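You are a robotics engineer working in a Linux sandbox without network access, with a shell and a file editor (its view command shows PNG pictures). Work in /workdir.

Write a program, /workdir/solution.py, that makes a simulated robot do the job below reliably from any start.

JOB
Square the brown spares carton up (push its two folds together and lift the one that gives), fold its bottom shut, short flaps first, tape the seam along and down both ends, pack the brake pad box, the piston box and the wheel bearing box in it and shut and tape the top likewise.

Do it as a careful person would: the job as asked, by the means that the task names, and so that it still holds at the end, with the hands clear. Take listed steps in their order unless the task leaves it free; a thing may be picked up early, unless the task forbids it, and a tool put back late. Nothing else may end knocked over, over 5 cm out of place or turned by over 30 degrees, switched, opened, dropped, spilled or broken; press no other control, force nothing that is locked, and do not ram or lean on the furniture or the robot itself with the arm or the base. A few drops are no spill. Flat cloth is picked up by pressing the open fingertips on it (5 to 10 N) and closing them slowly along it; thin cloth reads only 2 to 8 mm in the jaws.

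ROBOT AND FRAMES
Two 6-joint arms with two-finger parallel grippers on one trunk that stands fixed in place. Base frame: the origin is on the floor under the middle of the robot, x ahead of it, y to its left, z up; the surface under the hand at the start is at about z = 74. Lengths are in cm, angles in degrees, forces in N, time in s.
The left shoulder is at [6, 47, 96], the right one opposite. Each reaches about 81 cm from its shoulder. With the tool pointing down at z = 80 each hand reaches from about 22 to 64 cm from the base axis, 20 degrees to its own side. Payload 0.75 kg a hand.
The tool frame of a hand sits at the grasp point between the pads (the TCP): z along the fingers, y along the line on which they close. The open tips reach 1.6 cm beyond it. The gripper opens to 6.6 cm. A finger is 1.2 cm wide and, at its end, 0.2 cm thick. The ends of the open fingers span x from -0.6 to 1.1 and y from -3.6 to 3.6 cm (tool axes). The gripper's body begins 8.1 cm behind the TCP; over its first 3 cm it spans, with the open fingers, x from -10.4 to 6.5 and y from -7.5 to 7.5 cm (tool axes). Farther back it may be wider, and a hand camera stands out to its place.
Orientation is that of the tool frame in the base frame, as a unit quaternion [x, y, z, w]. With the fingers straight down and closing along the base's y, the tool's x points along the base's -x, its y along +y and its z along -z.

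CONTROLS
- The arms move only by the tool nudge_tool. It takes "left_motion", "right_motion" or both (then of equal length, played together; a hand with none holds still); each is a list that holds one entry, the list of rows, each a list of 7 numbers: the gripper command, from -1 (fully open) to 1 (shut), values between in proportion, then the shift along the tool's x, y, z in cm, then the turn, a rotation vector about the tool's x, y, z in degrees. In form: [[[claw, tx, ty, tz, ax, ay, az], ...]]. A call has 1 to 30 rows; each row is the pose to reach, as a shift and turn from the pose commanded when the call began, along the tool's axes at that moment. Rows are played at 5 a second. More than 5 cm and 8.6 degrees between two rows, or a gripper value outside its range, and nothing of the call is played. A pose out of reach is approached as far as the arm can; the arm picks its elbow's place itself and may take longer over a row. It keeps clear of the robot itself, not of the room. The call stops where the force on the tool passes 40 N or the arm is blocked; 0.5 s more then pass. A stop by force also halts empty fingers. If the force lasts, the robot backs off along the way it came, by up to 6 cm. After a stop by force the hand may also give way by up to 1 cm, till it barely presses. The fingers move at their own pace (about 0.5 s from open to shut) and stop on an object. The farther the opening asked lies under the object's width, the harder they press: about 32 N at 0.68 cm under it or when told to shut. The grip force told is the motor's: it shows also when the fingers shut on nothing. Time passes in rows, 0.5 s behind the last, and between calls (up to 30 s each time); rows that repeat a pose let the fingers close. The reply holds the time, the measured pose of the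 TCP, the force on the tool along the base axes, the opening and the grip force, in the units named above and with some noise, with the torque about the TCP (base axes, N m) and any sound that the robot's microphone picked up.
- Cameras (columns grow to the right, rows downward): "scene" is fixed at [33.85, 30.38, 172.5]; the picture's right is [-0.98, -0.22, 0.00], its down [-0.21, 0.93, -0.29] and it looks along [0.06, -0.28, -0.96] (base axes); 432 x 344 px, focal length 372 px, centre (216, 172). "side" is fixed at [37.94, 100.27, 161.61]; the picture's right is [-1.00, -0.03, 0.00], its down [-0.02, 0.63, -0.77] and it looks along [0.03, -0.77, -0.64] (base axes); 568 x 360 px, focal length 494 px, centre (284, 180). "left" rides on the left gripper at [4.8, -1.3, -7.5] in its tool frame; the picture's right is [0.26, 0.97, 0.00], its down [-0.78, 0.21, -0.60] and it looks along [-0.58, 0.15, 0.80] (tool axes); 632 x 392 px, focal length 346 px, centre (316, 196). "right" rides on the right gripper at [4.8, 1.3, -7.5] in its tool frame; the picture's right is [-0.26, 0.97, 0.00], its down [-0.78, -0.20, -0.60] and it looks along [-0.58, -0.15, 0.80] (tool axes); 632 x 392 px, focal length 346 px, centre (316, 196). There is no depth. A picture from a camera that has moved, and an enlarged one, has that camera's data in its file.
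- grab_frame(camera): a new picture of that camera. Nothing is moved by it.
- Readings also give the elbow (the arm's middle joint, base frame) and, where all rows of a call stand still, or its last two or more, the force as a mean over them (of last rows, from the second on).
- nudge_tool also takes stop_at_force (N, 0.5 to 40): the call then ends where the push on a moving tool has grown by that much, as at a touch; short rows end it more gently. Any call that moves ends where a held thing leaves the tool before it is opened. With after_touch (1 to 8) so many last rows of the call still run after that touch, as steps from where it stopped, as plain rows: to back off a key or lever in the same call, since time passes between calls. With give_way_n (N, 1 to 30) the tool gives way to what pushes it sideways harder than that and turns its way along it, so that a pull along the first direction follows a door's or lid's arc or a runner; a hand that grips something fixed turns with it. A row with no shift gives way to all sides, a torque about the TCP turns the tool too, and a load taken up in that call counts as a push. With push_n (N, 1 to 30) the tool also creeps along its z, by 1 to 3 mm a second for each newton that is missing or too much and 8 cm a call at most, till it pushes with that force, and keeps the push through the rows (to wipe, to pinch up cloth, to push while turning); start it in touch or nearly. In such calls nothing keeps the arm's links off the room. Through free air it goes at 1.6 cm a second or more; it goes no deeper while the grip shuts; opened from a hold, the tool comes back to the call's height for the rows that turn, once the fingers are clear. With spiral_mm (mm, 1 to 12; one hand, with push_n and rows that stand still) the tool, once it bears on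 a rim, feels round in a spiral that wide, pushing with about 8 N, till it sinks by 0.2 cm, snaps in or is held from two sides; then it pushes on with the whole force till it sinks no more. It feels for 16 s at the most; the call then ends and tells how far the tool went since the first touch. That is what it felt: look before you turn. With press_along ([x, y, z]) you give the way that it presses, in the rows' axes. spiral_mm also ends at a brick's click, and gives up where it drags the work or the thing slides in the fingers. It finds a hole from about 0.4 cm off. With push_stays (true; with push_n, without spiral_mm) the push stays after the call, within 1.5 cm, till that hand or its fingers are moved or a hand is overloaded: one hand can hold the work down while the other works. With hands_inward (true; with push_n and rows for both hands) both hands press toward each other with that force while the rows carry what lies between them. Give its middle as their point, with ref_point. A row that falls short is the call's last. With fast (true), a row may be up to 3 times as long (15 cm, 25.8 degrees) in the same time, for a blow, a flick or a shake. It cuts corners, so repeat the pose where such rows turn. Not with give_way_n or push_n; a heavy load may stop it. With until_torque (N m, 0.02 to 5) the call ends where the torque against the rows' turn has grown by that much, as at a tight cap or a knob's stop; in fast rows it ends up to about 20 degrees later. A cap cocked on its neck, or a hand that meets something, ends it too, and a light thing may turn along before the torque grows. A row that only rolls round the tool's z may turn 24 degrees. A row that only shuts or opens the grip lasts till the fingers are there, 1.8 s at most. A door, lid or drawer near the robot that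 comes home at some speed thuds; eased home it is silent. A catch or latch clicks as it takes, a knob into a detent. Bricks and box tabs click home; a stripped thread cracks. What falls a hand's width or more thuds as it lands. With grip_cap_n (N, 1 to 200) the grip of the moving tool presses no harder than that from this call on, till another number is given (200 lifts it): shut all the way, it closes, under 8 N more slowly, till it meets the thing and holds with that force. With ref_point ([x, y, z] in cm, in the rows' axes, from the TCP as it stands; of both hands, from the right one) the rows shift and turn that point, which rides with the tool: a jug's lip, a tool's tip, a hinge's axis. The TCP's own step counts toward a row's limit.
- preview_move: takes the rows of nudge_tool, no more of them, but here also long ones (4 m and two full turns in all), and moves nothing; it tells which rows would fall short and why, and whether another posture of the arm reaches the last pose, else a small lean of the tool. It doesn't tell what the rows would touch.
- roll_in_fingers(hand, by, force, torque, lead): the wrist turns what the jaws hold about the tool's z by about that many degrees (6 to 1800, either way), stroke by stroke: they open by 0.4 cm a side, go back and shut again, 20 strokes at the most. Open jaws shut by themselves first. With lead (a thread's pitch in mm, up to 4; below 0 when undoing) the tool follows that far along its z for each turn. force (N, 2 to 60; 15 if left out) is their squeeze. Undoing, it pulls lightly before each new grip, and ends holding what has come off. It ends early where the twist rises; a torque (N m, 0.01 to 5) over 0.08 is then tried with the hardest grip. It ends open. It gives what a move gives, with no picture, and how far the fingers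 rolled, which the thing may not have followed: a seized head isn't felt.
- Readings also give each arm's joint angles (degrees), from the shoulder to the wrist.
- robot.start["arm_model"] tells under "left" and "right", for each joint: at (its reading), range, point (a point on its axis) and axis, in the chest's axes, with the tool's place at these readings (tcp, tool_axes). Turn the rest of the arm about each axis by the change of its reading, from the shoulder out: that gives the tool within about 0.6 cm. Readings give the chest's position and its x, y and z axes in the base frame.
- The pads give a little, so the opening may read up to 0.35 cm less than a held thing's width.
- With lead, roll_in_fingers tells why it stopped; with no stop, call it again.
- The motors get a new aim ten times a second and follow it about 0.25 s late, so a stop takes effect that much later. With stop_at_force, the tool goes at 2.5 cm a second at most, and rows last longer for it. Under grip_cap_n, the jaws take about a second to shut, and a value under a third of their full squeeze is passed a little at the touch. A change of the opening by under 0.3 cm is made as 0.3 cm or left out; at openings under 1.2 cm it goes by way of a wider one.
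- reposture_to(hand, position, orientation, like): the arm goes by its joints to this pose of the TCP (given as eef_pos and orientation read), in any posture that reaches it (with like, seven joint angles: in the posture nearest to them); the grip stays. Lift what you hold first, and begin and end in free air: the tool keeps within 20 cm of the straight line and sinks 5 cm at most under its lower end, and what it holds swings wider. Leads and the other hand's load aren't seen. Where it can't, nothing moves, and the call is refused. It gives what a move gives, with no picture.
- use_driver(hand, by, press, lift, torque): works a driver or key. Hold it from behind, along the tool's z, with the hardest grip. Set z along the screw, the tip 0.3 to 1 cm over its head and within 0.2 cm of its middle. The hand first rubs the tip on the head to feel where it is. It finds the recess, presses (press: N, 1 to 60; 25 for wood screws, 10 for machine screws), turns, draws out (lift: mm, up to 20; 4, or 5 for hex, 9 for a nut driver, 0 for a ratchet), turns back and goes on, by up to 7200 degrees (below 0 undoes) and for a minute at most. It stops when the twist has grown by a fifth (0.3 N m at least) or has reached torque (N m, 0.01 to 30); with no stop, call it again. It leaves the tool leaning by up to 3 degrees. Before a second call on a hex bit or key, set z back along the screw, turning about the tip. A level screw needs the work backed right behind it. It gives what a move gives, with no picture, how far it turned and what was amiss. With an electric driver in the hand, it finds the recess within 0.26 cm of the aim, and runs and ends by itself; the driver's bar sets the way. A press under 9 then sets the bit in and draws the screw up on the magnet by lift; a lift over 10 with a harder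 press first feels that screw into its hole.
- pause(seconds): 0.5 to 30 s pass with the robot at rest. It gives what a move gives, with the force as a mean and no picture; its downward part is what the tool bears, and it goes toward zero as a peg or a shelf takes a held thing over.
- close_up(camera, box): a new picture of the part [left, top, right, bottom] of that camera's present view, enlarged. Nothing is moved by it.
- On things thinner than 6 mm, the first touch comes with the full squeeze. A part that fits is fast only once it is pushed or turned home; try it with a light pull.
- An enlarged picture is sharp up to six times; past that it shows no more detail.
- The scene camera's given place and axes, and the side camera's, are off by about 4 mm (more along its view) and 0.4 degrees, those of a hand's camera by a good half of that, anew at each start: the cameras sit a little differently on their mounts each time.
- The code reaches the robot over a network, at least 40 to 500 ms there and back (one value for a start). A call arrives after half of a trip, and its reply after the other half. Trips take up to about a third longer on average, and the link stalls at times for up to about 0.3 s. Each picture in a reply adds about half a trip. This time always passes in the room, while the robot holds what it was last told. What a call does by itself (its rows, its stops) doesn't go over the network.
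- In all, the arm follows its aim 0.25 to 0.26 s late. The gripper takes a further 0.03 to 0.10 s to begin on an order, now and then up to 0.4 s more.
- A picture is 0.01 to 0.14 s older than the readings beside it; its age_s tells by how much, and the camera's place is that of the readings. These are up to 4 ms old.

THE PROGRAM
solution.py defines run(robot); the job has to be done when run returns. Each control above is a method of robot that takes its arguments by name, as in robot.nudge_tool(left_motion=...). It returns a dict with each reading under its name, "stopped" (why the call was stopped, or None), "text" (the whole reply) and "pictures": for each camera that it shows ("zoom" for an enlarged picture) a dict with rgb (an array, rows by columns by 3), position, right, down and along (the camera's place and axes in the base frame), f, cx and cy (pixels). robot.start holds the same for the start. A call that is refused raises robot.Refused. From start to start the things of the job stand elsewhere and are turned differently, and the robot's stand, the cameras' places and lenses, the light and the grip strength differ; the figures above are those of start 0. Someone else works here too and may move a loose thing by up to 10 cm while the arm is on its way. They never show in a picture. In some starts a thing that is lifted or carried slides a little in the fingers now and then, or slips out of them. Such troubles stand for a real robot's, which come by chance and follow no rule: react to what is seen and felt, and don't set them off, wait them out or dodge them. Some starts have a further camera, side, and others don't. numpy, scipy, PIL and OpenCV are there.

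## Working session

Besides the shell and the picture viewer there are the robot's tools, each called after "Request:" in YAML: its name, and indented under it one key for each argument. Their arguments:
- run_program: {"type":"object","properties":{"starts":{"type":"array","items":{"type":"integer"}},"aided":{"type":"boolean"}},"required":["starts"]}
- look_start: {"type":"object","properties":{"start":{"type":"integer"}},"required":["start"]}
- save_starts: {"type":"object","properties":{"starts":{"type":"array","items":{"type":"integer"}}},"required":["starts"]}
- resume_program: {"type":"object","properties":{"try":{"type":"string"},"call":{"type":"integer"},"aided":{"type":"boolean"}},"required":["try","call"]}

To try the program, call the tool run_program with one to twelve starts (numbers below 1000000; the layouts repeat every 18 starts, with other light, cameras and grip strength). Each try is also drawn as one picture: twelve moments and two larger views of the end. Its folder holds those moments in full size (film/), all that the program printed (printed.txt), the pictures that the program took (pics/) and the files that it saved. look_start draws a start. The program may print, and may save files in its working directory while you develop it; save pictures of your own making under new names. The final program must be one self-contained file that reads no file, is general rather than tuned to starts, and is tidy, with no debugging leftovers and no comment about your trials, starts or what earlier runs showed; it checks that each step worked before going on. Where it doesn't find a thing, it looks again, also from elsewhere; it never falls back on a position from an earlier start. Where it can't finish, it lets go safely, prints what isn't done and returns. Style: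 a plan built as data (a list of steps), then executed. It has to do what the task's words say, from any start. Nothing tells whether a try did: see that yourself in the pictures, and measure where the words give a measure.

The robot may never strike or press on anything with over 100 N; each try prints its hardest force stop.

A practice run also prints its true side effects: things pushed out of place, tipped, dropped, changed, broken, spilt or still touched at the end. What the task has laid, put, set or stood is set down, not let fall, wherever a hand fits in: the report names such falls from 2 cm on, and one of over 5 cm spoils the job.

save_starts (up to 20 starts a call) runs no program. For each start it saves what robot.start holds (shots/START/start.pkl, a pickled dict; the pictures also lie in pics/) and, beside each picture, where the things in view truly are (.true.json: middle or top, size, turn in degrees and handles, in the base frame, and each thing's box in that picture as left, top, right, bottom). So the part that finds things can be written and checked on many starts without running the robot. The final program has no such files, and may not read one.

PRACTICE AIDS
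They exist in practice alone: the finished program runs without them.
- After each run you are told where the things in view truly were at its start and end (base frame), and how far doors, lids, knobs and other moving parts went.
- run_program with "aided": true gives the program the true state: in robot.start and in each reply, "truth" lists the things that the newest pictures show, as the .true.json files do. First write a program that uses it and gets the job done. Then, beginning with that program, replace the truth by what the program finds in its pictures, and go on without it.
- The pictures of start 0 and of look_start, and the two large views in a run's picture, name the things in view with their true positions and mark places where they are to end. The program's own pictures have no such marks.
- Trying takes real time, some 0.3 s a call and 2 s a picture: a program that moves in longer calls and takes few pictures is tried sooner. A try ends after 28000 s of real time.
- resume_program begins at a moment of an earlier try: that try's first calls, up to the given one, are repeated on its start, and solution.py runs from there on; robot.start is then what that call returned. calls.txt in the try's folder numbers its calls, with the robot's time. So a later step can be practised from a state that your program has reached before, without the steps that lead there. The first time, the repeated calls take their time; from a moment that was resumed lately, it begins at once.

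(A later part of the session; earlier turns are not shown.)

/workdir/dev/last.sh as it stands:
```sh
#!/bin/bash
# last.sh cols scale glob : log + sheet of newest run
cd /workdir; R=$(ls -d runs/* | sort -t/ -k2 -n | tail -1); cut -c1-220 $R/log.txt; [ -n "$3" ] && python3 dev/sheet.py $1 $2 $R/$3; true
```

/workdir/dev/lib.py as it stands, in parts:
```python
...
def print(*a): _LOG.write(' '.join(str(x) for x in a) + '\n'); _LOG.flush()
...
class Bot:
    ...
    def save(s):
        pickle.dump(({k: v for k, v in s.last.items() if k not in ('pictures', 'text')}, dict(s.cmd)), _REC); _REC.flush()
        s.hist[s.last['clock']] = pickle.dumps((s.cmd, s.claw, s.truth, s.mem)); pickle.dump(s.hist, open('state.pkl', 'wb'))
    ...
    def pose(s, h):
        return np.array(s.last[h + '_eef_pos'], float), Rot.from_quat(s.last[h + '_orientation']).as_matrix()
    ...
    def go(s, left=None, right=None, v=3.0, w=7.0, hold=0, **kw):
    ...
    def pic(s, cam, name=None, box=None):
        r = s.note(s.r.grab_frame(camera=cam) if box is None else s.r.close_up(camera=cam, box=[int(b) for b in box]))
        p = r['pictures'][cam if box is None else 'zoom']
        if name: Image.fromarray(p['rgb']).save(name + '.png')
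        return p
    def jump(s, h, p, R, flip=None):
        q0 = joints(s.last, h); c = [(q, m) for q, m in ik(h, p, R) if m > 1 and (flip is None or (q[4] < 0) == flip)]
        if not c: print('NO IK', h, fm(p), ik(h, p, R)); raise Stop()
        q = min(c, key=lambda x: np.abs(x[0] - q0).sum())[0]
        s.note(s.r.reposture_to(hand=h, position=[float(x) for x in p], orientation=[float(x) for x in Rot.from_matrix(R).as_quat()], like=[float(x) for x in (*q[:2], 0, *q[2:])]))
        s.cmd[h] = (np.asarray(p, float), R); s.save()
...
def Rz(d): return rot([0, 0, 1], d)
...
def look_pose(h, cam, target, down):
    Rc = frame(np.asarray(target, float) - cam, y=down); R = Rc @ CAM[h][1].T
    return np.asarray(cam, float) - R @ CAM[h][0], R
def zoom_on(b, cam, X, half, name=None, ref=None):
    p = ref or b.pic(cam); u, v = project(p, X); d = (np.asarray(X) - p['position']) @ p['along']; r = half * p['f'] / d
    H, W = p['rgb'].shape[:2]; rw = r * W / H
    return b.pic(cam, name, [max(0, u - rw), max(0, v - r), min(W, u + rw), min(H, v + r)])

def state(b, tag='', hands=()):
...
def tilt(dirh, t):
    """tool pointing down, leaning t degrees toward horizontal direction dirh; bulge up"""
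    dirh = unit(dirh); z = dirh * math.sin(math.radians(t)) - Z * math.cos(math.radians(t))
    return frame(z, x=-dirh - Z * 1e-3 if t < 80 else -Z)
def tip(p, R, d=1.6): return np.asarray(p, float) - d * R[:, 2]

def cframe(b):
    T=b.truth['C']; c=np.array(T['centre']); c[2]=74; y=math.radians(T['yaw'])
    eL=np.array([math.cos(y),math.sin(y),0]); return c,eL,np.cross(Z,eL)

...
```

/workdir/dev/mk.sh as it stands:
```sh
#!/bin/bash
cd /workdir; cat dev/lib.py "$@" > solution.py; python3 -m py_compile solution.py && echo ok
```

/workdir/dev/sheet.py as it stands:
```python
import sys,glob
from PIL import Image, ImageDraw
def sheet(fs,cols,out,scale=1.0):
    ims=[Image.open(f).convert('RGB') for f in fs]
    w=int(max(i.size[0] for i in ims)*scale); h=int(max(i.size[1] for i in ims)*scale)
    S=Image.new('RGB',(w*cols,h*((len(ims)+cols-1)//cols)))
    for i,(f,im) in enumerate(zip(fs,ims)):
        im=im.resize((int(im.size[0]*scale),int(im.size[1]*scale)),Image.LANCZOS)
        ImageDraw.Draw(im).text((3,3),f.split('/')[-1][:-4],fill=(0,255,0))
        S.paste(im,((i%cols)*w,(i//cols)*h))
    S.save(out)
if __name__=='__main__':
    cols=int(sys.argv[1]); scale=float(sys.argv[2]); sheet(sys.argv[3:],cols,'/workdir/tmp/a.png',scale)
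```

```bash
cd /workdir && dev/last.sh 2 1 's*.png' | grep -v "^chest\|elbow\|joint angles\|gripper_w\|grasp_f" | cut -c1-260
```

```text
resumed 21.4 21.4
A [0, 0, -1] (32.6 11.9 78.0) (0.96 -0.19 0.18) 64.8 [('(77 63 112 -115 98 -19)', 7), ('(77 63 112 65 -98 161)', 7)]
A [-0.05 -1.    0.  ] (32.5 12.5 77.5) (0.80 0.45 -0.39) 73.9 [('(77 52 93 -64 80 27)', 18), ('(77 52 93 116 -80 -153)', 18)]
A [ 0.05  1.   -0.  ] (32.3 11.5 77.5) (0.60 -0.73 -0.32) 72.7 [('(56 43 136 -175 70 -86)', 0), ('(56 43 136 5 -70 94)', 27)]
A [0, 0, 1] (32.2 12.1 77.1) (0.44 -0.08 -0.89) 75.1 [('(62 29 115 -50 28 80)', 41), ('(62 29 115 130 -28 -100)', 41)]
C [0, 0, -1] (30.6 -25.6 78.0) (0.98 0.09 0.18) 64.8 [('(76 66 133 -106 106 3)', 4), ('(76 66 133 74 -106 -177)', -2)]
C [-0.05 -1.    0.  ] (30.3 -25.1 77.5) (0.68 0.66 -0.32) 72.7 [('(39 49 156 174 96 -88)', 1), ('(39 49 156 -6 -96 92)', 9)]
C [ 0.05  1.   -0.  ] (30.5 -26.2 77.5) (0.75 -0.53 -0.39) 73.9 [('(73 42 122 -66 73 46)', 28), ('(73 42 122 114 -73 -134)', 28)]
C [0, 0, 1] (30.2 -25.7 77.1) (0.45 0.04 -0.89) 75.1 [('(54 17 141 -82 20 112)', 37), ('(54 17 141 98 -20 -68)', 37)]
[26.9] == 22 40 C(42.8 0.1 74.2) y-93 t0 W(2 2) bot(0 nan 0 0) top(0 0 0 0) |l(43.2 12.2 75.7) e(-0.2 -0.1 0.0) F(-5 4 5) |r(41.1 -27.4 75.9) e(-0.3 0.2 0.4) F(-3 -1 2)
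[29.0]  C(42.7 0.1 74.2) y-93 t0 W(2 2) bot(0 nan 0 0) top(0 0 0 0) |l(43.8 11.4 75.7) e(0.4 0.7 0.0) F(-6 7 8) |r(41.2 -26.1 76.0) e(-0.2 0.0 0.4) F(-3 -1 3)
clock: 32.9
left_eef_pos: [45.03, 10.82, 75.67]
left_orientation: [0.697, 0.693, -0.132, 0.127]
left_contact_force: [-6.7, 17.6, 11.8]
left_mean force: [-6.74, 15.15, 11.19]
left_moment: [0.13, -0.02, 0.06]
right_eef_pos: [42.48, -25.92, 76.0]
right_orientation: [-0.633, 0.695, 0.226, 0.256]
right_contact_force: [-8.5, -16.0, 10.9]
right_mean force: [-6.85, -12.83, 10.4]
right_moment: [-0.03, 0.02, 0.15]
left joints allow a turn about the tool's z of: [100.0, -240.0]
right joints allow a turn about the tool's z of: [310.0, -40.0]
[32.9] 15 C(43.8 0.1 74.2) y-93 t0 W(2 2) bot(0 nan 0 0) top(0 0 0 0) |l(45.0 10.8 75.7) e(1.7 0.1 0.0) F(-7 15 11) |r(42.5 -25.9 76.0) e(1.1 0.2 0.4) F(-7 -13 10)
clock: 36.8
left_eef_pos: [46.27, 10.71, 75.65]
left_orientation: [0.689, 0.702, -0.128, 0.125]
left_contact_force: [-8.8, 24.3, 15.5]
left_mean force: [-8.08, 22.87, 14.89]
left_moment: [0.19, 0.04, 0.03]
right_eef_pos: [43.53, -25.91, 76.02]
right_orientation: [-0.622, 0.706, 0.218, 0.259]
right_contact_force: [-9.1, -23.2, 16.5]
right_mean force: [-9.38, -21.36, 15.17]
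right_moment: [-0.11, 0.03, 0.2]
left joints allow a turn about the tool's z of: [100.0, -240.0]
right joints allow a turn about the tool's z of: [300.0, -40.0]
[36.8] 22 C(45.0 0.0 74.2) y-93 t0 W(2 2) bot(0 nan 0 0) top(0 0 0 0) |l(46.3 10.7 75.7) e(2.9 -0.0 -0.0) F(-8 23 15) |r(43.5 -25.9 76.0) e(2.1 0.2 0.5) F(-9 -21 15)
   >> ['stopped in row 7 (right hand)=the arm was blocked (hand on something outside); the commanded pose is now the measured one']
clock: 39.1
left_eef_pos: [47.34, 10.73, 75.68]
left_orientation: [0.682, 0.71, -0.123, 0.124]
left_contact_force: [-1.4, 2.1, 3.9]
left_mean force: [-8.83, 27.47, 16.83]
left_moment: [-0.03, -0.08, 0.03]
right_eef_pos: [44.37, -25.94, 76.03]
right_orientation: [-0.614, 0.714, 0.212, 0.262]
right_contact_force: [-2.3, -1.2, 5.1]
right_mean force: [-10.61, -26.23, 17.3]
right_moment: [0.02, -0.02, -0.05]
left joints allow a turn about the tool's z of: [100.0, -240.0]
right joints allow a turn about the tool's z of: [300.0, -40.0]
stops so far: 1
stopped in row 7 (right hand): the arm was blocked (hand on something outside); the commanded pose is now the measured one
[39.1] 30 C(46.0 -0.1 74.2) y-93 t0 W(2 2) bot(0 nan 0 0) top(0 0 0 0) |l(47.3 10.7 75.7) e(4.0 -0.0 0.0) F(-9 27 17) |r(44.4 -25.9 76.0) e(2.9 0.2 0.5) F(-11 -26 17)
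```

```bash
cd /workdir && cat > dev/e10.py <<'EOF'
FROM='009_start0'
def main(b):
    b.go(left=[(b.cmd['left'][0]+[0,2,8],None,-1)],right=[(b.cmd['right'][0]+[0,-2,8],None,-1)],hold=2)
    c,eL,eH=cframe(b)
    A=c-10.5*eL; B=c+10.5*eL; C=B+15*eL; D=A+15*eL
    for nm,h,P in (('A','left',A),('C','right',C),('D','left',D),('B','right',B)):
        X=P-5*eH+0.5*Z
        cam=X-18*eH+7.5*Z+({'A':-2.5,'C':2.5}.get(nm,0))*eL
        p,R=look_pose(h,cam,X+3*eH-4*Z,[0,0,1])
        b.jump(h,p+6*Z,R); b.go(**{h:[(p+0.5*Z,R)]},hold=2); state(b,nm,h[0])
        ref=b.pic(h,nm+'0'); zoom_on(b,h,X,2.0,nm+'1',ref)
        b.go(**{h:[(p+8*Z+(15 if h=='right' else -15)*eL,R)]})
EOF
dev/mk.sh dev/e10.py
```

```text
ok
```

Request:
resume_program:
  try: "009_start0"
  call: 9
  aided: true

```text
start 0: the program ran to its end; ended at 54 s after 21 calls; force stops 0; side effects: none; picture: runs/017_start0/film.png
truly, at the start (base frame, cm): brown spares carton middle [44.7, -6.8, 74.2], turned -95.0 degrees; brake pad box middle [35.7, 30.8, 75.5], turned -66.0 degrees; brown spares carton inside top [40.2, -6.5, 81.8], turned -95.0 degrees; piston box middle [56.8, 17.9, 76.6], turned -100.0 degrees; wheel bearing box middle [49.8, 30.1, 75.4], turned -20.0 degrees; brown spares carton left bottom flap middle [36.5, -3.1, 74.8], turned to 0.0 degrees (shut 90.0, open 0.0); brown spares carton front bottom flap middle [35.8, -6.1, 74.2], turned to 0.0 degrees (shut 90.0, open 0.0); brown spares carton left wall middle [44.9, -3.8, 74.8], turned to 2.0 degrees (shut 90.0, open 0.0); brown spares carton back bottom flap middle [34.5, -21.0, 75.1], turned to 0.0 degrees (shut 90.0, open 0.0); brown spares carton back wall middle [43.3, -21.8, 75.1], turned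 to 178.0 degrees (shut 90.0, open 0.0); brown spares carton left top flap middle [53.4, -4.6, 74.8], turned to 0.0 degrees (shut 90.0, open 0.0); brown spares carton front top flap middle [53.5, -7.6, 74.2], turned to 0.0 degrees (shut 90.0, open 0.0); brown spares carton back top flap middle [52.2, -22.6, 75.1], turned to 0.0 degrees (shut 90.0, open 0.0); leaflet middle [71.5, -12.5, 87.3], turned -109.0 degrees
truly, at the end (base frame, cm): brown spares carton middle [42.8, 0.1, 74.2], turned -93.0 degrees; brake pad box middle [35.7, 30.8, 75.5], turned -66.0 degrees; brown spares carton inside top [38.3, 0.3, 81.8], turned -93.0 degrees; piston box middle [56.8, 17.9, 76.6], turned -100.0 degrees; wheel bearing box middle [49.8, 30.1, 75.4], turned -20.0 degrees; brown spares carton left bottom flap middle [34.4, 3.5, 74.8], turned to 0.0 degrees (shut 90.0, open 0.0); brown spares carton right bottom flap middle [33.3, -17.5, 74.4], turned to -0.0 degrees (shut 90.0, open 0.0); brown spares carton front bottom flap middle [33.9, 0.5, 74.2], turned to 0.0 degrees (shut 90.0, open 0.0); brown spares carton back bottom flap middle [33.1, -14.4, 75.1], turned to 0.0 degrees (shut 90.0, open 0.0); brown spares carton left wall middle [42.9, 3.1, 74.8], turned to 2.0 degrees (shut 90.0, open 0.0); brown spares carton back wall middle [41.9, -14.9, 75.1], turned to 178.0 degrees (shut 90.0, open 0.0); brown spares carton left top flap middle [51.4, 2.6, 74.8], turned to 0.0 degrees (shut 90.0, open 0.0); brown spares carton front top flap middle [51.6, -0.4, 74.2], turned to 0.0 degrees (shut 90.0, open 0.0); brown spares carton back top flap middle [50.8, -15.4, 75.1], turned to -0.0 degrees (shut 90.0, open 0.0); red tape gun middle [44.4, -43.5, 76.9], turned 0.0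 degrees
truly, parts that move: brown spares carton left bottom flap turns from 90 (shut) to 0 (open) degrees: 0 at the start, 0 to 0 on the way, 0 at the end; brown spares carton front bottom flap turns from 90 (shut) to 0 (open) degrees: 0 at the start, 0 to 0 on the way, 0 at the end; brown spares carton left wall turns from 90 (shut) to 0 (open) degrees: 2 at the start, 2 to 2 on the way, 2 at the end; brown spares carton back bottom flap turns from 90 (shut) to 0 (open) degrees: 0 at the start, 0 to 0 on the way, 0 at the end; brown spares carton back wall turns from 90 (shut) to 0 (open) degrees: 178 at the start, 178 to 178 on the way, 178 at the end; brown spares carton left top flap turns from 90 (shut) to 0 (open) degrees: 0 at the start, 0 to 0 on the way, 0 at the end; brown spares carton front top flap turns from 90 (shut) to 0 (open) degrees: 0 at the start, 0 to 0 on the way, 0 at the end; brown spares carton back top flap turns from 90 (shut) to 0 (open) degrees: 0 at the start, 0 to 0 on the way, -0 at the end
```

```bash
cd /workdir && dev/last.sh 2 1 '[A-D][01].png' | cut -c1-260
```

```text
resumed 21.4 21.4
[27.7] A C(42.8 0.1 74.2) y-93 t0 W(2 2) bot(0 nan 0 0) top(0 0 0 0) |l(28.0 13.2 77.5) e(-0.1 0.2 -0.2) F(0 0 1)
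   >> ["right hand out of reach, approached as far as the arm can=row 2 (row 2: the arm would meet the robot's body; short by 1.6 cm and 0.0 degrees)"]
[35.7] C C(42.8 0.1 74.2) y-93 t0 W(2 2) bot(0 nan 0 0) top(0 0 0 0) |r(26.1 -26.2 79.4) e(0.1 -0.0 1.7) F(0 1 2)
[43.4] D C(42.8 0.1 74.2) y-93 t0 W(2 2) bot(0 0 0 0) top(0 0 0 0) |l(27.0 -3.3 77.3) e(-0.2 0.2 -0.4) F(0 0 2)
   >> ["right hand out of reach, approached as far as the arm can=row 2 (row 2: the arm would meet the robot's body; short by 1.3 cm and 0.0 degrees)"]
[50.5] B C(42.8 0.1 74.2) y-93 t0 W(2 2) bot(0 0 0 0) top(0 0 0 0) |r(26.9 -9.9 78.8) e(-0.0 -0.2 1.0) F(0 1 2)
```

View /workdir/tmp/a.png

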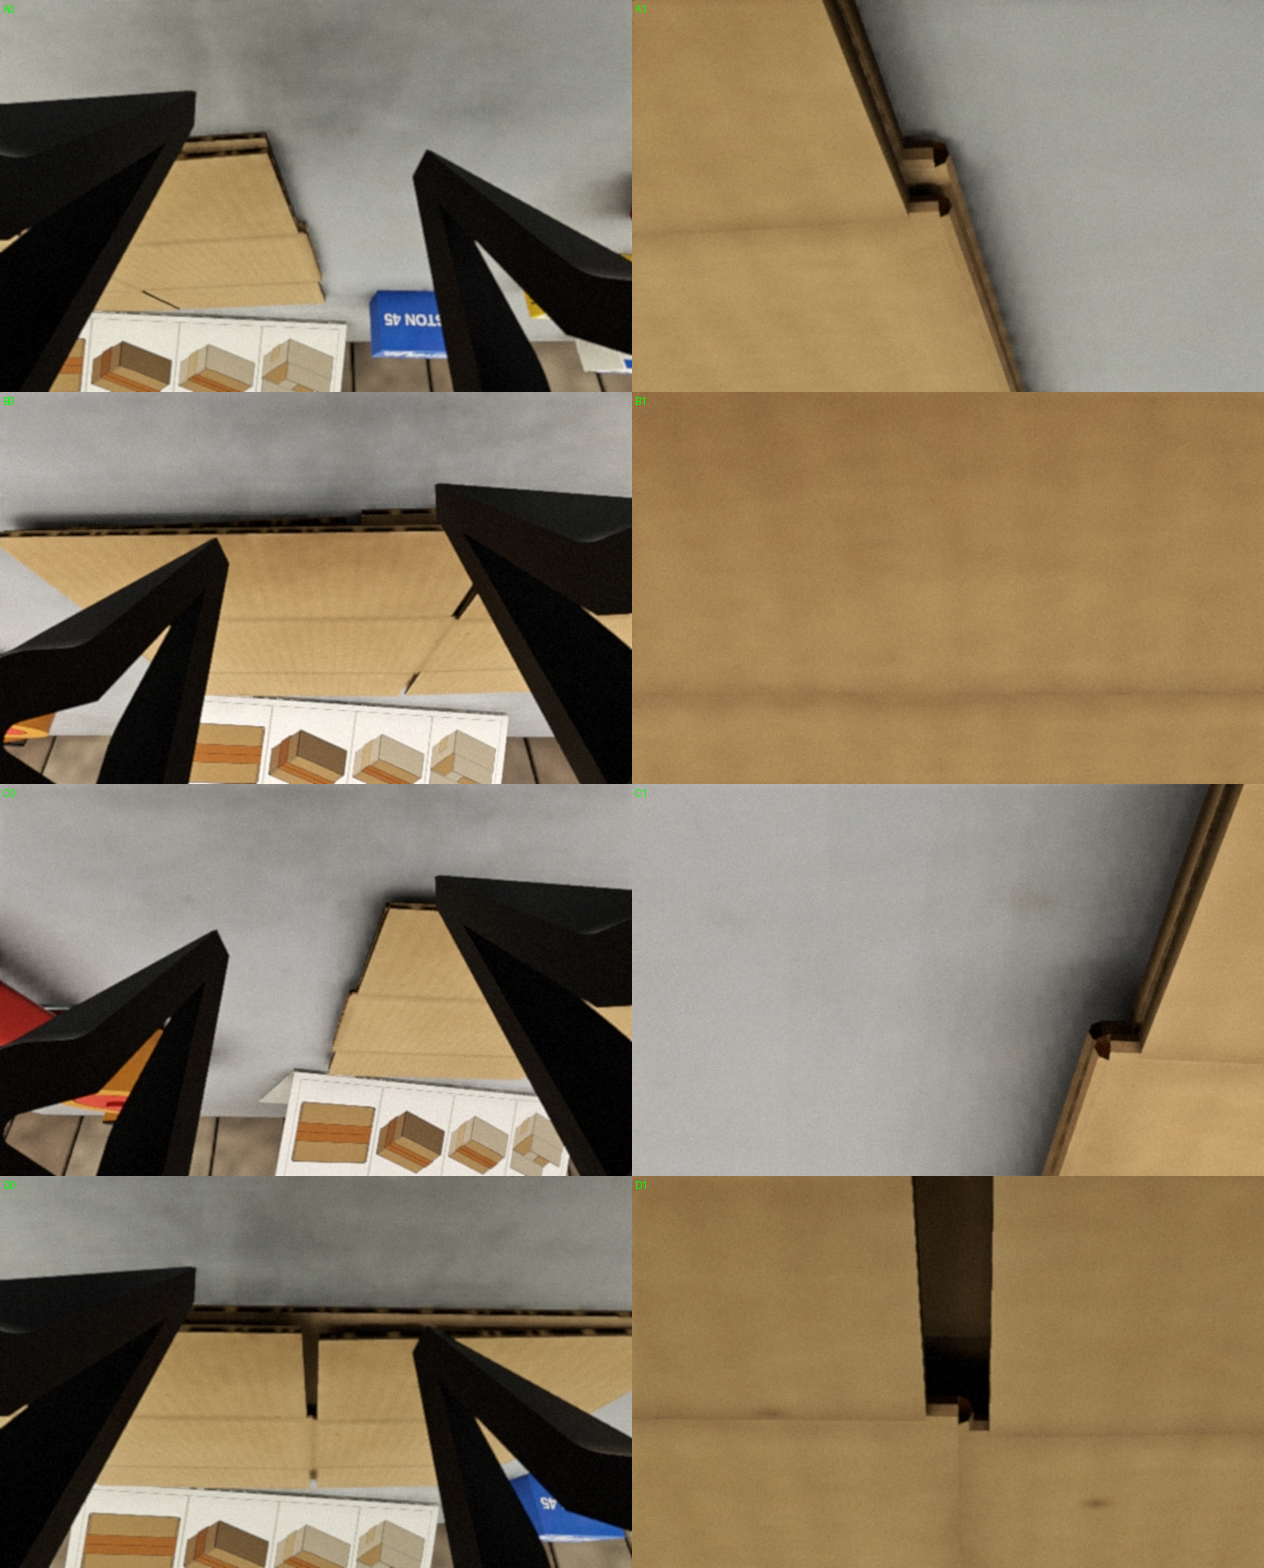

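```bash
cd /workdir && python3 -c "
from PIL import Image
R='runs/017_start0/'
o=Image.new('RGB',(1200,400))
for i,(n,c) in enumerate((('A1',(295,180)),('C1',(480,255)),('D1',(325,235)))):
    o.paste(Image.open(R+n+'.png').crop((c[0]-60,c[1]-60,c[0]+60,c[1]+60)).resize((400,400),Image.BICUBIC),(400*i,0))
o=o.transpose(Image.ROTATE_180); o.save('tmp/a.png')"
```

```text
(no output)
```

View /workdir/tmp/a.png

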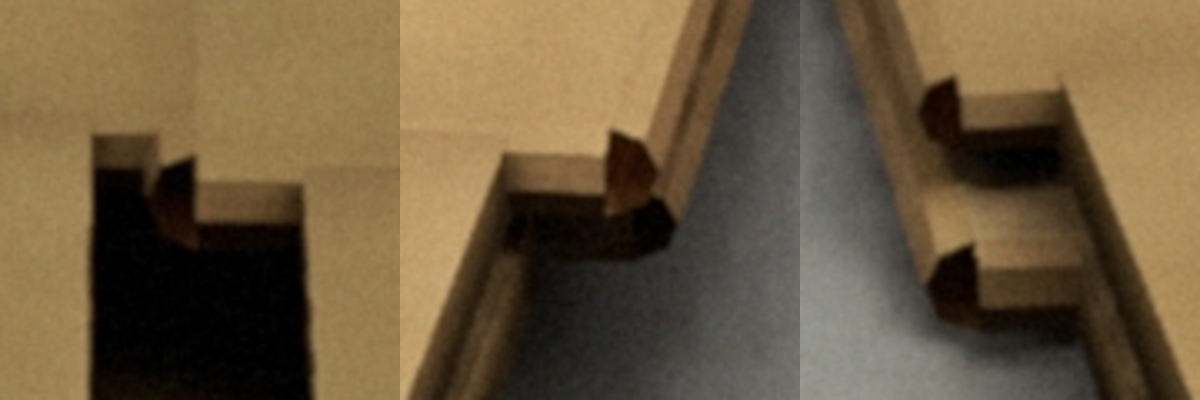

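```bash
cd /workdir && cat >> dev/lib.py <<'EOF'
def settle(b, targets, n=3, tol=0.08, mask=None, gain=1.0):
    """move commands until the measured pose is at the target"""
    for _ in range(n):
        way = {}
        for h, (p, R) in targets.items():
            pm, Rm = b.pose(h); e = p - pm
            if mask is not None: e = mask @ e
            if np.linalg.norm(e) > tol: way[h] = [(b.cmd[h][0] + gain * e, b.cmd[h][1])]
        if not way: break
        b.go(**way, hold=1)
EOF
cat > dev/e11.py <<'EOF'
FROM='009_start0'
def main(b):
  b.go(left=[(b.cmd['left'][0]+[0,2,6],None,1)],right=[(b.cmd['right'][0]+[0,-2,6],None,1)],hold=2)
  for hz in (0.7,0.9,1.1,1.6):
    c,eL,eH=cframe(b)
    A=c-10.5*eL; B=c+10.5*eL; C=B+15*eL
    RL=tilt(eL,42)@Rz(-90); RR=tilt(-eL,42 if hz<1.5 else 15)@Rz(90)
    pl=tip(A-2*eL-0.2*Z,RL,1.7); pr=tip(C+2*eL-0.4*Z,RR,1.7)
    b.go(left=[(pl+3*Z,RL)],right=[(pr+3*Z,RR)],hold=0)
    b.go(left=[(pl,RL)],right=[(pr,RR)],v=1,hold=2); state(b,f'== {hz}','lr')
    p0=b.pose('right')[0]
    if hz<1.5: settle(b,{'right':(p0+(hz-0.26)*Z-1.2*eL,RR)},n=4); state(b,'up','lr')
    pr=b.cmd['right'][0]+(1.2*eL if hz<1.5 else 0)
    dl=eL+[-0.5,0,0]; dr=-eL+[-0.25,0,0]
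    for d in (2,3,4.5):
        up=max(0,d-2)*0.5*Z
        b.go(left=[(pl+d*dl+0.5*up,RL)],right=[(pr+d*dr+up,RR)],v=0.5,hold=2); state(b,d,'lr')
    b.pic('right',f's{hz}r'); b.pic('left',f's{hz}l')
    for h in (1,2,3):
        b.go(right=[(pr+d*dr+up+h*Z,RR)],v=0.3,hold=2); state(b,h,'lr')
    if b.truth['C left wall']['now']>3: break
    b.go(right=[(pr+d*dr+up,RR)],v=0.5)
    b.go(left=[(pl,RL),(pl+3*Z,RL)],right=[(pr,RR),(pr+3*Z,RR)],v=1)
EOF
dev/mk.sh dev/e11.py
```

```text
ok
```

Request:
resume_program:
  try: "009_start0"
  call: 9
  aided: true

```text
start 0: the program ran to its end; ended at 130 s after 61 calls; force stops 3, the hardest at 42 N; side effects: none; picture: runs/018_start0/film.png
truly, at the start (base frame, cm): brown spares carton middle [44.7, -6.8, 74.2], turned -95.0 degrees; brake pad box middle [35.7, 30.8, 75.5], turned -66.0 degrees; brown spares carton inside top [40.2, -6.5, 81.8], turned -95.0 degrees; piston box middle [56.8, 17.9, 76.6], turned -100.0 degrees; wheel bearing box middle [49.8, 30.1, 75.4], turned -20.0 degrees; brown spares carton left bottom flap middle [36.5, -3.1, 74.8], turned to 0.0 degrees (shut 90.0, open 0.0); brown spares carton front bottom flap middle [35.8, -6.1, 74.2], turned to 0.0 degrees (shut 90.0, open 0.0); brown spares carton left wall middle [44.9, -3.8, 74.8], turned to 2.0 degrees (shut 90.0, open 0.0); brown spares carton back bottom flap middle [34.5, -21.0, 75.1], turned to 0.0 degrees (shut 90.0, open 0.0); brown spares carton back wall middle [43.3, -21.8, 75.1], turned to 178.0 degrees (shut 90.0, open 0.0); brown spares carton left top flap middle [53.4, -4.6, 74.8], turned to 0.0 degrees (shut 90.0, open 0.0); brown spares carton front top flap middle [53.5, -7.6, 74.2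], turned to 0.0 degrees (shut 90.0, open 0.0); brown spares carton back top flap middle [52.2, -22.6, 75.1], turned to 0.0 degrees (shut 90.0, open 0.0); leaflet middle [71.5, -12.5, 87.3], turned -109.0 degrees
truly, at the end (base frame, cm): brown spares carton middle [42.4, 0.8, 74.2], turned -92.0 degrees; brake pad box middle [35.7, 30.8, 75.5], turned -66.0 degrees; brown spares carton inside top [38.0, 1.0, 81.9], turned -92.0 degrees; piston box middle [56.8, 17.9, 76.6], turned -100.0 degrees; wheel bearing box middle [49.8, 30.1, 75.4], turned -20.0 degrees; brown spares carton left wall middle [42.5, 3.9, 74.8], turned to 2.0 degrees (shut 90.0, open 0.0); brown spares carton left top flap middle [51.0, 3.6, 74.8], turned to 0.0 degrees (shut 90.0, open 0.0); brown spares carton right wall middle [41.8, -17.2, 74.4], turned to 2.0 degrees (shut 90.0, open 0.0); brown spares carton left bottom flap middle [34.0, 4.2, 74.8], turned to 0.0 degrees (shut 90.0, open 0.0); brown spares carton front top flap middle [51.3, 0.5, 74.2], turned to -0.0 degrees (shut 90.0, open 0.0); brown spares carton back wall middle [41.9, -14.1, 75.1], turned to 178.0 degrees (shut 90.0, open 0.0); brown spares carton front bottom flap middle [33.5, 1.2, 74.2], turned to 0.0 degrees (shut 90.0, open 0.0); red tape gun middle [45.8, -44.1, 76.9], turned -5.0 degrees; brown spares carton back top flap middle [50.8, -14.5, 75.1], turned to 0.0 degrees (shut 90.0, open 0.0); brown spares carton back bottom flap middle [33.0, -13.8, 75.1], turned to 0.1 degrees (shut 90.0, open 0.0); leaflet middle [71.5, -12.5, 87.3], turned -109.0 degrees
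truly, parts that move: brown spares carton left bottom flap turns from 90 (shut) to 0 (open) degrees: 0 at the start, 0 to 0 on the way, 0 at the end; brown spares carton front bottom flap turns from 90 (shut) to 0 (open) degrees: 0 at the start, 0 to 0 on the way, 0 at the end; brown spares carton left wall turns from 90 (shut) to 0 (open) degrees: 2 at the start, 2 to 2 on the way, 2 at the end; brown spares carton back bottom flap turns from 90 (shut) to 0 (open) degrees: 0 at the start, 0 to 0.1 on the way, 0.1 at the end; brown spares carton back wall turns from 90 (shut) to 0 (open) degrees: 178 at the start, 178 to 178 on the way, 178 at the end; brown spares carton left top flap turns from 90 (shut) to 0 (open) degrees: 0 at the start, 0 to 0 on the way, 0 at the end; brown spares carton front top flap turns from 90 (shut) to 0 (open) degrees: 0 at the start, 0 to 0 on the way, -0 at the end; brown spares carton back top flap turns from 90 (shut) to 0 (open) degrees: 0 at the start, 0 to 0 on the way, 0 at the end
```

```bash
cd /workdir && dev/last.sh 4 0.5 's*.png' | sed 's/bot(.*top([^)]*)//' | cut -c1-260
```

```text
resumed 21.4 21.4
   >> ['stopped in row 3 (right hand)=the force on the tool passed its limit at 40 N (the readings are from after the stop); the commanded pose is now the measured one']
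[28.4] == 0.7 C(42.8 0.1 74.2) y-93 t0 W(2 2)  |l(43.2 13.8 76.1) e(0.0 0.0 0.0) F(3 -1 -4) |r(41.3 -28.1 77.4) e(0.0 0.0 0.0) F(0 0 6)
[33.7] up C(42.8 0.1 74.2) y-93 t0 W(2 2)  |l(43.2 13.8 76.2) e(-0.0 0.0 0.1) F(1 -2 -4) |r(41.3 -26.9 77.9) e(-0.5 -0.3 -0.8) F(0 0 -4)
[36.0] 2 C(42.8 0.1 74.2) y-93 t0 W(2 2)  |l(42.7 11.6 76.2) e(0.3 -0.1 1.2) F(-1 1 2) |r(41.1 -26.0 78.0) e(-0.3 -0.2 -0.6) F(2 1 -3)
[37.9] 3 C(42.8 0.1 74.2) y-93 t0 W(2 2)  |l(42.1 10.7 76.2) e(0.2 -0.0 0.8) F(1 0 0) |r(40.9 -25.0 78.6) e(-0.3 -0.2 -0.6) F(3 1 -4)
[40.0] 4.5 C(42.8 0.1 74.2) y-93 t0 W(2 2)  |l(41.0 9.4 76.1) e(-0.0 0.2 0.4) F(2 0 -2) |r(40.5 -23.6 79.3) e(-0.4 -0.3 -0.7) F(2 1 -3)
[43.6] 1 C(42.8 0.1 74.2) y-93 t0 W(2 2)  |l(41.0 9.4 76.1) e(0.0 0.1 0.4) F(1 -1 -1) |r(40.6 -23.6 80.3) e(-0.3 -0.3 -0.7) F(2 1 -4)
[45.7] 2 C(42.8 0.1 74.2) y-93 t0 W(2 2)  |l(41.0 9.4 76.1) e(0.0 0.2 0.5) F(1 -1 -1) |r(40.6 -23.5 81.3) e(-0.3 -0.2 -0.7) F(2 1 -4)
[47.8] 3 C(42.8 0.1 74.2) y-93 t0 W(2 2)  |l(41.0 9.4 76.2) e(0.0 0.2 0.5) F(1 -1 -1) |r(40.6 -23.5 82.2) e(-0.3 -0.2 -0.7) F(2 1 -3)
   >> ['stopped in row 5 (right hand)=the force on the tool passed its limit at 42 N (the readings are from after the stop); the commanded pose is now the measured one']
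[55.6] == 0.9 C(42.8 0.1 74.2) y-93 t0 W(2 2)  |l(43.4 13.6 76.2) e(0.0 0.0 0.0) F(-4 1 2) |r(42.2 -27.7 77.5) e(0.0 0.0 0.0) F(-11 -2 37)
[60.8] up C(42.8 0.1 74.2) y-93 t0 W(2 2)  |l(43.4 13.6 76.2) e(-0.0 0.0 0.0) F(1 -1 -2) |r(42.4 -26.4 78.2) e(-0.4 -0.1 -0.7) F(3 1 -3)
[63.1] 2 C(42.8 0.1 74.2) y-93 t0 W(2 2)  |l(42.4 11.9 75.6) e(-0.0 0.2 0.5) F(-3 2 2) |r(41.8 -25.7 78.1) e(-0.5 -0.3 -0.8) F(-1 0 -3)
[65.0] 3 C(42.8 0.1 74.2) y-93 t0 W(2 2)  |l(41.8 10.9 75.6) e(-0.1 0.1 0.3) F(-2 2 1) |r(41.5 -24.8 78.5) e(-0.5 -0.3 -0.9) F(1 0 -3)
[67.1] 4.5 C(42.6 -0.3 74.2) y-93 t0 W(2 2)  |l(41.0 9.7 75.6) e(0.0 0.5 -0.1) F(0 1 0) |r(41.2 -23.2 79.2) e(-0.5 -0.3 -0.9) F(2 0 -3)
[70.6] 1 C(42.6 -0.4 74.2) y-92 t0 W(2 2)  |l(40.9 9.5 75.7) e(-0.1 0.3 -0.0) F(-1 1 0) |r(41.4 -23.2 80.3) e(-0.3 -0.3 -0.8) F(2 1 -4)
[72.7] 2 C(42.6 -0.4 74.2) y-92 t0 W(2 2)  |l(40.9 9.4 75.7) e(-0.1 0.2 0.0) F(0 1 0) |r(41.4 -23.2 81.2) e(-0.3 -0.2 -0.9) F(2 1 -4)
[74.8] 3 C(42.6 -0.4 74.2) y-92 t0 W(2 2)  |l(41.0 9.4 75.7) e(-0.1 0.2 0.0) F(-1 0 -1) |r(41.4 -23.2 82.2) e(-0.4 -0.3 -0.9) F(1 1 -4)
   >> ['stopped in row 5 (right hand)=the force on the tool passed its limit at 40 N (the readings are from after the stop); the commanded pose is now the measured one']
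[82.9] == 1.1 C(42.6 -0.4 74.2) y-92 t0 W(2 2)  |l(43.0 13.3 75.7) e(0.0 0.0 0.0) F(-2 2 2) |r(42.4 -28.4 77.3) e(0.0 0.0 0.0) F(-11 -1 38)
[88.1] up C(42.6 -0.4 74.2) y-92 t0 W(2 2)  |l(43.0 13.3 75.7) e(0.0 0.0 0.0) F(0 0 -1) |r(42.4 -27.1 78.2) e(-0.5 -0.3 -0.8) F(0 0 -3)
[90.4] 2 C(42.6 -0.4 74.2) y-92 t0 W(2 2)  |l(42.1 11.3 75.6) e(0.1 0.1 0.5) F(-3 2 2) |r(42.0 -26.5 78.2) e(-0.4 -0.5 -0.8) F(-1 0 -4)
[92.3] 3 C(42.6 -0.4 74.2) y-92 t0 W(2 2)  |l(41.4 10.3 75.6) e(-0.0 0.1 0.3) F(-2 2 2) |r(41.8 -25.5 78.7) e(-0.4 -0.5 -0.8) F(0 0 -3)
[94.4] 4.5 C(42.4 -0.9 74.2) y-92 t0 W(2 2)  |l(40.6 9.0 75.6) e(-0.1 0.3 -0.1) F(-1 2 1) |r(41.5 -24.1 79.4) e(-0.4 -0.6 -0.9) F(0 0 -3)
[98.1] 1 C(42.4 -0.9 74.2) y-92 t0 W(2 2)  |l(40.6 8.9 75.7) e(-0.1 0.2 -0.0) F(-2 1 0) |r(41.7 -23.8 80.5) e(-0.2 -0.4 -0.8) F(2 1 -3)
[100.2] 2 C(42.4 -0.9 74.2) y-92 t0 W(2 2)  |l(40.6 8.9 75.7) e(-0.0 0.2 -0.0) F(-1 1 0) |r(41.7 -23.8 81.4) e(-0.2 -0.4 -0.8) F(2 1 -4)
[102.3] 3 C(42.4 -0.9 74.2) y-92 t0 W(2 2)  |l(40.6 8.9 75.7) e(-0.0 0.2 0.0) F(-1 1 0) |r(41.6 -23.9 82.3) e(-0.3 -0.4 -0.9) F(1 1 -4)
[110.7] == 1.6 C(42.4 -0.9 74.2) y-92 t0 W(2 2)  |l(42.9 12.8 75.5) e(0.0 0.1 0.4) F(-3 2 2) |r(41.4 -29.2 75.5) e(0.0 -0.4 0.3) F(-1 -1 2)
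[113.0] 2 C(42.4 -0.9 74.2) y-92 t0 W(2 2)  |l(41.8 10.8 75.5) e(-0.0 0.1 0.4) F(-2 2 2) |r(40.9 -27.3 75.4) e(-0.1 -0.5 0.2) F(-3 -2 2)
[114.9] 3 C(42.5 -1.0 74.2) y-92 t0 W(2 2)  |l(41.7 10.5 75.5) e(0.4 0.7 0.2) F(-2 4 3) |r(40.9 -27.0 75.5) e(0.1 -1.2 -0.3) F(-3 -5 -1)
[117.0] 4.5 C(42.6 -1.1 74.2) y-92 t0 W(2 2)  |l(41.9 10.3 75.5) e(1.4 2.1 -0.2) F(-3 12 7) |r(40.9 -27.1 75.6) e(0.4 -2.7 -0.9) F(-2 -10 -3)
[120.5] 1 C(42.3 0.3 74.5) y-93 t2 W(2 2)  |l(40.9 9.0 75.7) e(0.4 0.7 0.0) F(-1 4 4) |r(40.3 -25.7 76.5) e(-0.2 -1.4 -1.0) F(0 -3 -5)
[122.6] 2 C(42.3 0.3 74.7) y-93 t3 W(2 2)  |l(40.9 8.9 75.8) e(0.4 0.7 0.1) F(-2 4 5) |r(40.4 -25.6 77.5) e(-0.1 -1.3 -1.0) F(1 -2 -5)
[124.7] 3 C(42.3 0.3 75.0) y-93 t5 W(2 2)  |l(41.0 8.9 75.8) e(0.5 0.7 0.2) F(-2 5 6) |r(40.3 -25.6 78.5) e(-0.1 -1.2 -1.0) F(0 -3 -5)
```

```bash
cd /workdir && python3 -c "
import json,glob
for s in range(18):
    T={}
    for f in glob.glob(f'shots/{s}/pics/*.true.json'):
        d=json.load(open(f))
        for t in (d if isinstance(d,list) else d.get('things',d)): T[t['name']]=t
    o=f'{s:2d} '
    for k in ('brown spares carton','red tape gun','brake pad box','piston box','wheel bearing box','leaflet'):
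        t=T.get(k)
        o+= f\"{k.split()[-2 if ' ' in k else 0][:4]}({t['centre'][0]:.0f},{t['centre'][1]:.0f},{t['yaw']:.0f}) \" if t else f'{k[:4]}? '
    print(o)
"
```

```text
 0 spar(45,-7,-95) red ? pad(36,31,-66) pist(57,18,-100) bear(50,30,-20) leaf(72,-12,-109) 
 1 spar(45,-5,-83) red ? pad(34,24,130) pist(46,15,-125) bear(60,17,-154) leaf? 
 2 brow? red ? pad(52,9,-140) pist(36,22,-92) bear(57,26,-11) leaf? 
 3 spar(39,-11,-85) red ? pad(31,6,-100) pist(52,17,5) bear(52,5,-7) leaf? 
 4 spar(40,-7,-85) red ? pad(35,12,23) pist(51,13,3) bear(62,8,135) leaf? 
 5 spar(38,-11,-77) red ? pad(32,8,80) pist(42,27,59) bear(55,10,-143) leaf? 
 6 spar(39,-25,-87) tape(49,-64,0) pad(33,3,171) pist(45,1,-82) bear(55,-2,-18) leaf? 
 7 spar(48,-10,-103) red ? pad(38,9,137) pist(56,10,-161) bear(60,23,-140) leaf? 
 8 spar(50,-11,-123) tape(44,-54,0) pad(58,7,-30) pist(35,24,68) bear(37,10,-108) leaf(75,-29,-98) 
 9 spar(40,-13,-70) red ? pad(30,6,48) pist(57,-0,83) bear(44,7,-151) leaf? 
10 brow? red ? pad(47,5,10) pist(34,-2,-34) bear(60,-8,-89) leaf? 
11 spar(45,-16,-74) red ? pad(33,8,34) pist(50,12,-77) bear(42,27,-138) leaf? 
12 spar(50,-2,-90) red ? pad(41,14,-152) pist(37,26,-82) bear(64,28,21) leaf? 
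13 spar(49,-19,-81) red ? pad(38,1,109) pist(40,18,-13) bear(50,1,126) leaf? 
14 spar(38,-17,-108) tape(44,-54,0) pad(54,16,-66) pist(35,5,135) bear(52,4,164) leaf? 
15 spar(33,-14,-94) red ? pad(42,6,36) pist(32,16,107) bear(55,14,169) leaf? 
16 spar(40,-11,-71) red ? pad(48,10,-47) pist(51,29,-120) bear(32,26,34) leaf? 
17 spar(46,-11,-84) red ? pad(30,4,178) pist(33,24,-157) bear(46,8,114) leaf? 
```

```bash
cd /workdir && cat >> dev/lib.py <<'EOF'
def drag_to(b, xy, h='right'):
    c,eL,eH=cframe(b); d=np.array([*xy,74])-c
    R=tilt([1,1,0] if h=='right' else [1,-1,0],15); m=c+7.5*eL
    p=tip(m+4*Z,R)
    b.go(**{h:[(p,R,-1)]},hold=1)
    r=b.go(**{h:[(p-5*Z,R)]},v=0.4,stop_at_force=8)
    p=b.pose(h)[0]
    b.go(**{h:[(p+[0,0,-1.0],R),(p+d*(1+0.8/np.linalg.norm(d))+[0,0,-1.2],R)]},v=1,hold=2)
    b.go(**{h:[(p+d+[0,0,8],R)]},hold=0); b.pic('side'); state(b,'dragged')
EOF
python3 - <<'EOF'
s=open('/workdir/dev/e11.py').read()
s=s.replace("FROM='009_start0'\n","").replace("  b.go(left=[(b.cmd['left'][0]+[0,2,6],None,1)],right=[(b.cmd['right'][0]+[0,-2,6],None,1)],hold=2)\n","  b.go(left=[([36,30,105],None,1)]); drag_to(b,(40,3.5)); b.go(right=[(None,None,1)],hold=2)\n")
open('/workdir/dev/e11.py','w').write(s)
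EOF
dev/mk.sh dev/e11.py
```

```text
ok
```

Request:
run_program:
  starts: [0]
  aided: true

```text
start 0: the program ran to its end; ended at 122 s after 67 calls; force stops 1, the hardest at 41 N; side effects: none; picture: runs/019_start0/film.png
truly, at the start (base frame, cm): brown spares carton middle [44.7, -6.8, 74.2], turned -95.0 degrees; brake pad box middle [35.7, 30.8, 75.5], turned -66.0 degrees; brown spares carton inside top [40.2, -6.5, 81.8], turned -95.0 degrees; piston box middle [56.8, 17.9, 76.6], turned -100.0 degrees; wheel bearing box middle [49.8, 30.1, 75.4], turned -20.0 degrees; brown spares carton left bottom flap middle [36.5, -3.1, 74.8], turned to 0.0 degrees (shut 90.0, open 0.0); brown spares carton front bottom flap middle [35.8, -6.1, 74.2], turned to 0.0 degrees (shut 90.0, open 0.0); brown spares carton left wall middle [44.9, -3.8, 74.8], turned to 2.0 degrees (shut 90.0, open 0.0); brown spares carton back bottom flap middle [34.5, -21.0, 75.1], turned to 0.0 degrees (shut 90.0, open 0.0); brown spares carton back wall middle [43.3, -21.8, 75.1], turned to 178.0 degrees (shut 90.0, open 0.0); brown spares carton left top flap middle [53.4, -4.6, 74.8], turned to 0.0 degrees (shut 90.0, open 0.0); brown spares carton front top flap middle [53.5, -7.6, 74.2], turned to 0.0 degrees (shut 90.0, open 0.0); brown spares carton back top flap middle [52.2, -22.6, 75.1], turned to 0.0 degrees (shut 90.0, open 0.0); leaflet middle [71.5, -12.5, 87.3], turned -109.0 degrees
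truly, at the end (base frame, cm): brown spares carton middle [40.6, -1.1, 74.2], turned -89.0 degrees; brake pad box middle [35.7, 30.8, 75.5], turned -66.0 degrees; brown spares carton inside top [36.2, -1.1, 81.8], turned -89.0 degrees; piston box middle [56.8, 17.9, 76.6], turned -100.0 degrees; wheel bearing box middle [49.8, 30.1, 75.4], turned -20.0 degrees; brown spares carton left wall middle [40.6, 1.9, 74.8], turned to 2.0 degrees (shut 90.0, open 0.0); brown spares carton left bottom flap middle [32.1, 1.8, 74.8], turned to 0.0 degrees (shut 90.0, open 0.0); brown spares carton left top flap middle [49.1, 2.0, 74.8], turned to 0.0 degrees (shut 90.0, open 0.0); brown spares carton right wall middle [40.8, -19.1, 74.4], turned to 2.0 degrees (shut 90.0, open 0.0); red tape gun middle [46.6, -43.8, 76.9], turned -1.0 degrees; brown spares carton front bottom flap middle [31.7, -1.2, 74.2], turned to 0.0 degrees (shut 90.0, open 0.0); brown spares carton front top flap middle [49.5, -1.0, 74.2], turned to 0.0 degrees (shut 90.0, open 0.0); brown spares carton back wall middle [40.8, -16.1, 75.1], turned to 178.0 degrees (shut 90.0, open 0.0); brown spares carton back top flap middle [49.7, -16.0, 75.1], turned to 0.0 degrees (shut 90.0, open 0.0); brown spares carton back bottom flap middle [31.9, -16.2, 75.1], turned to 0.0 degrees (shut 90.0, open 0.0); leaflet middle [71.5, -12.5, 87.3], turned -109.0 degrees
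truly, parts that move: brown spares carton left bottom flap turns from 90 (shut) to 0 (open) degrees: 0 at the start, 0 to 0 on the way, 0 at the end; brown spares carton front bottom flap turns from 90 (shut) to 0 (open) degrees: 0 at the start, 0 to 0 on the way, 0 at the end; brown spares carton left wall turns from 90 (shut) to 0 (open) degrees: 2 at the start, 2 to 2 on the way, 2 at the end; brown spares carton back bottom flap turns from 90 (shut) to 0 (open) degrees: 0 at the start, 0 to 0 on the way, 0 at the end; brown spares carton back wall turns from 90 (shut) to 0 (open) degrees: 178 at the start, 178 to 178 on the way, 178 at the end; brown spares carton left top flap turns from 90 (shut) to 0 (open) degrees: 0 at the start, 0 to 0 on the way, 0 at the end; brown spares carton front top flap turns from 90 (shut) to 0 (open) degrees: 0 at the start, 0 to 0 on the way, 0 at the end; brown spares carton back top flap turns from 90 (shut) to 0 (open) degrees: 0 at the start, 0 to 0 on the way, 0 at the end
```

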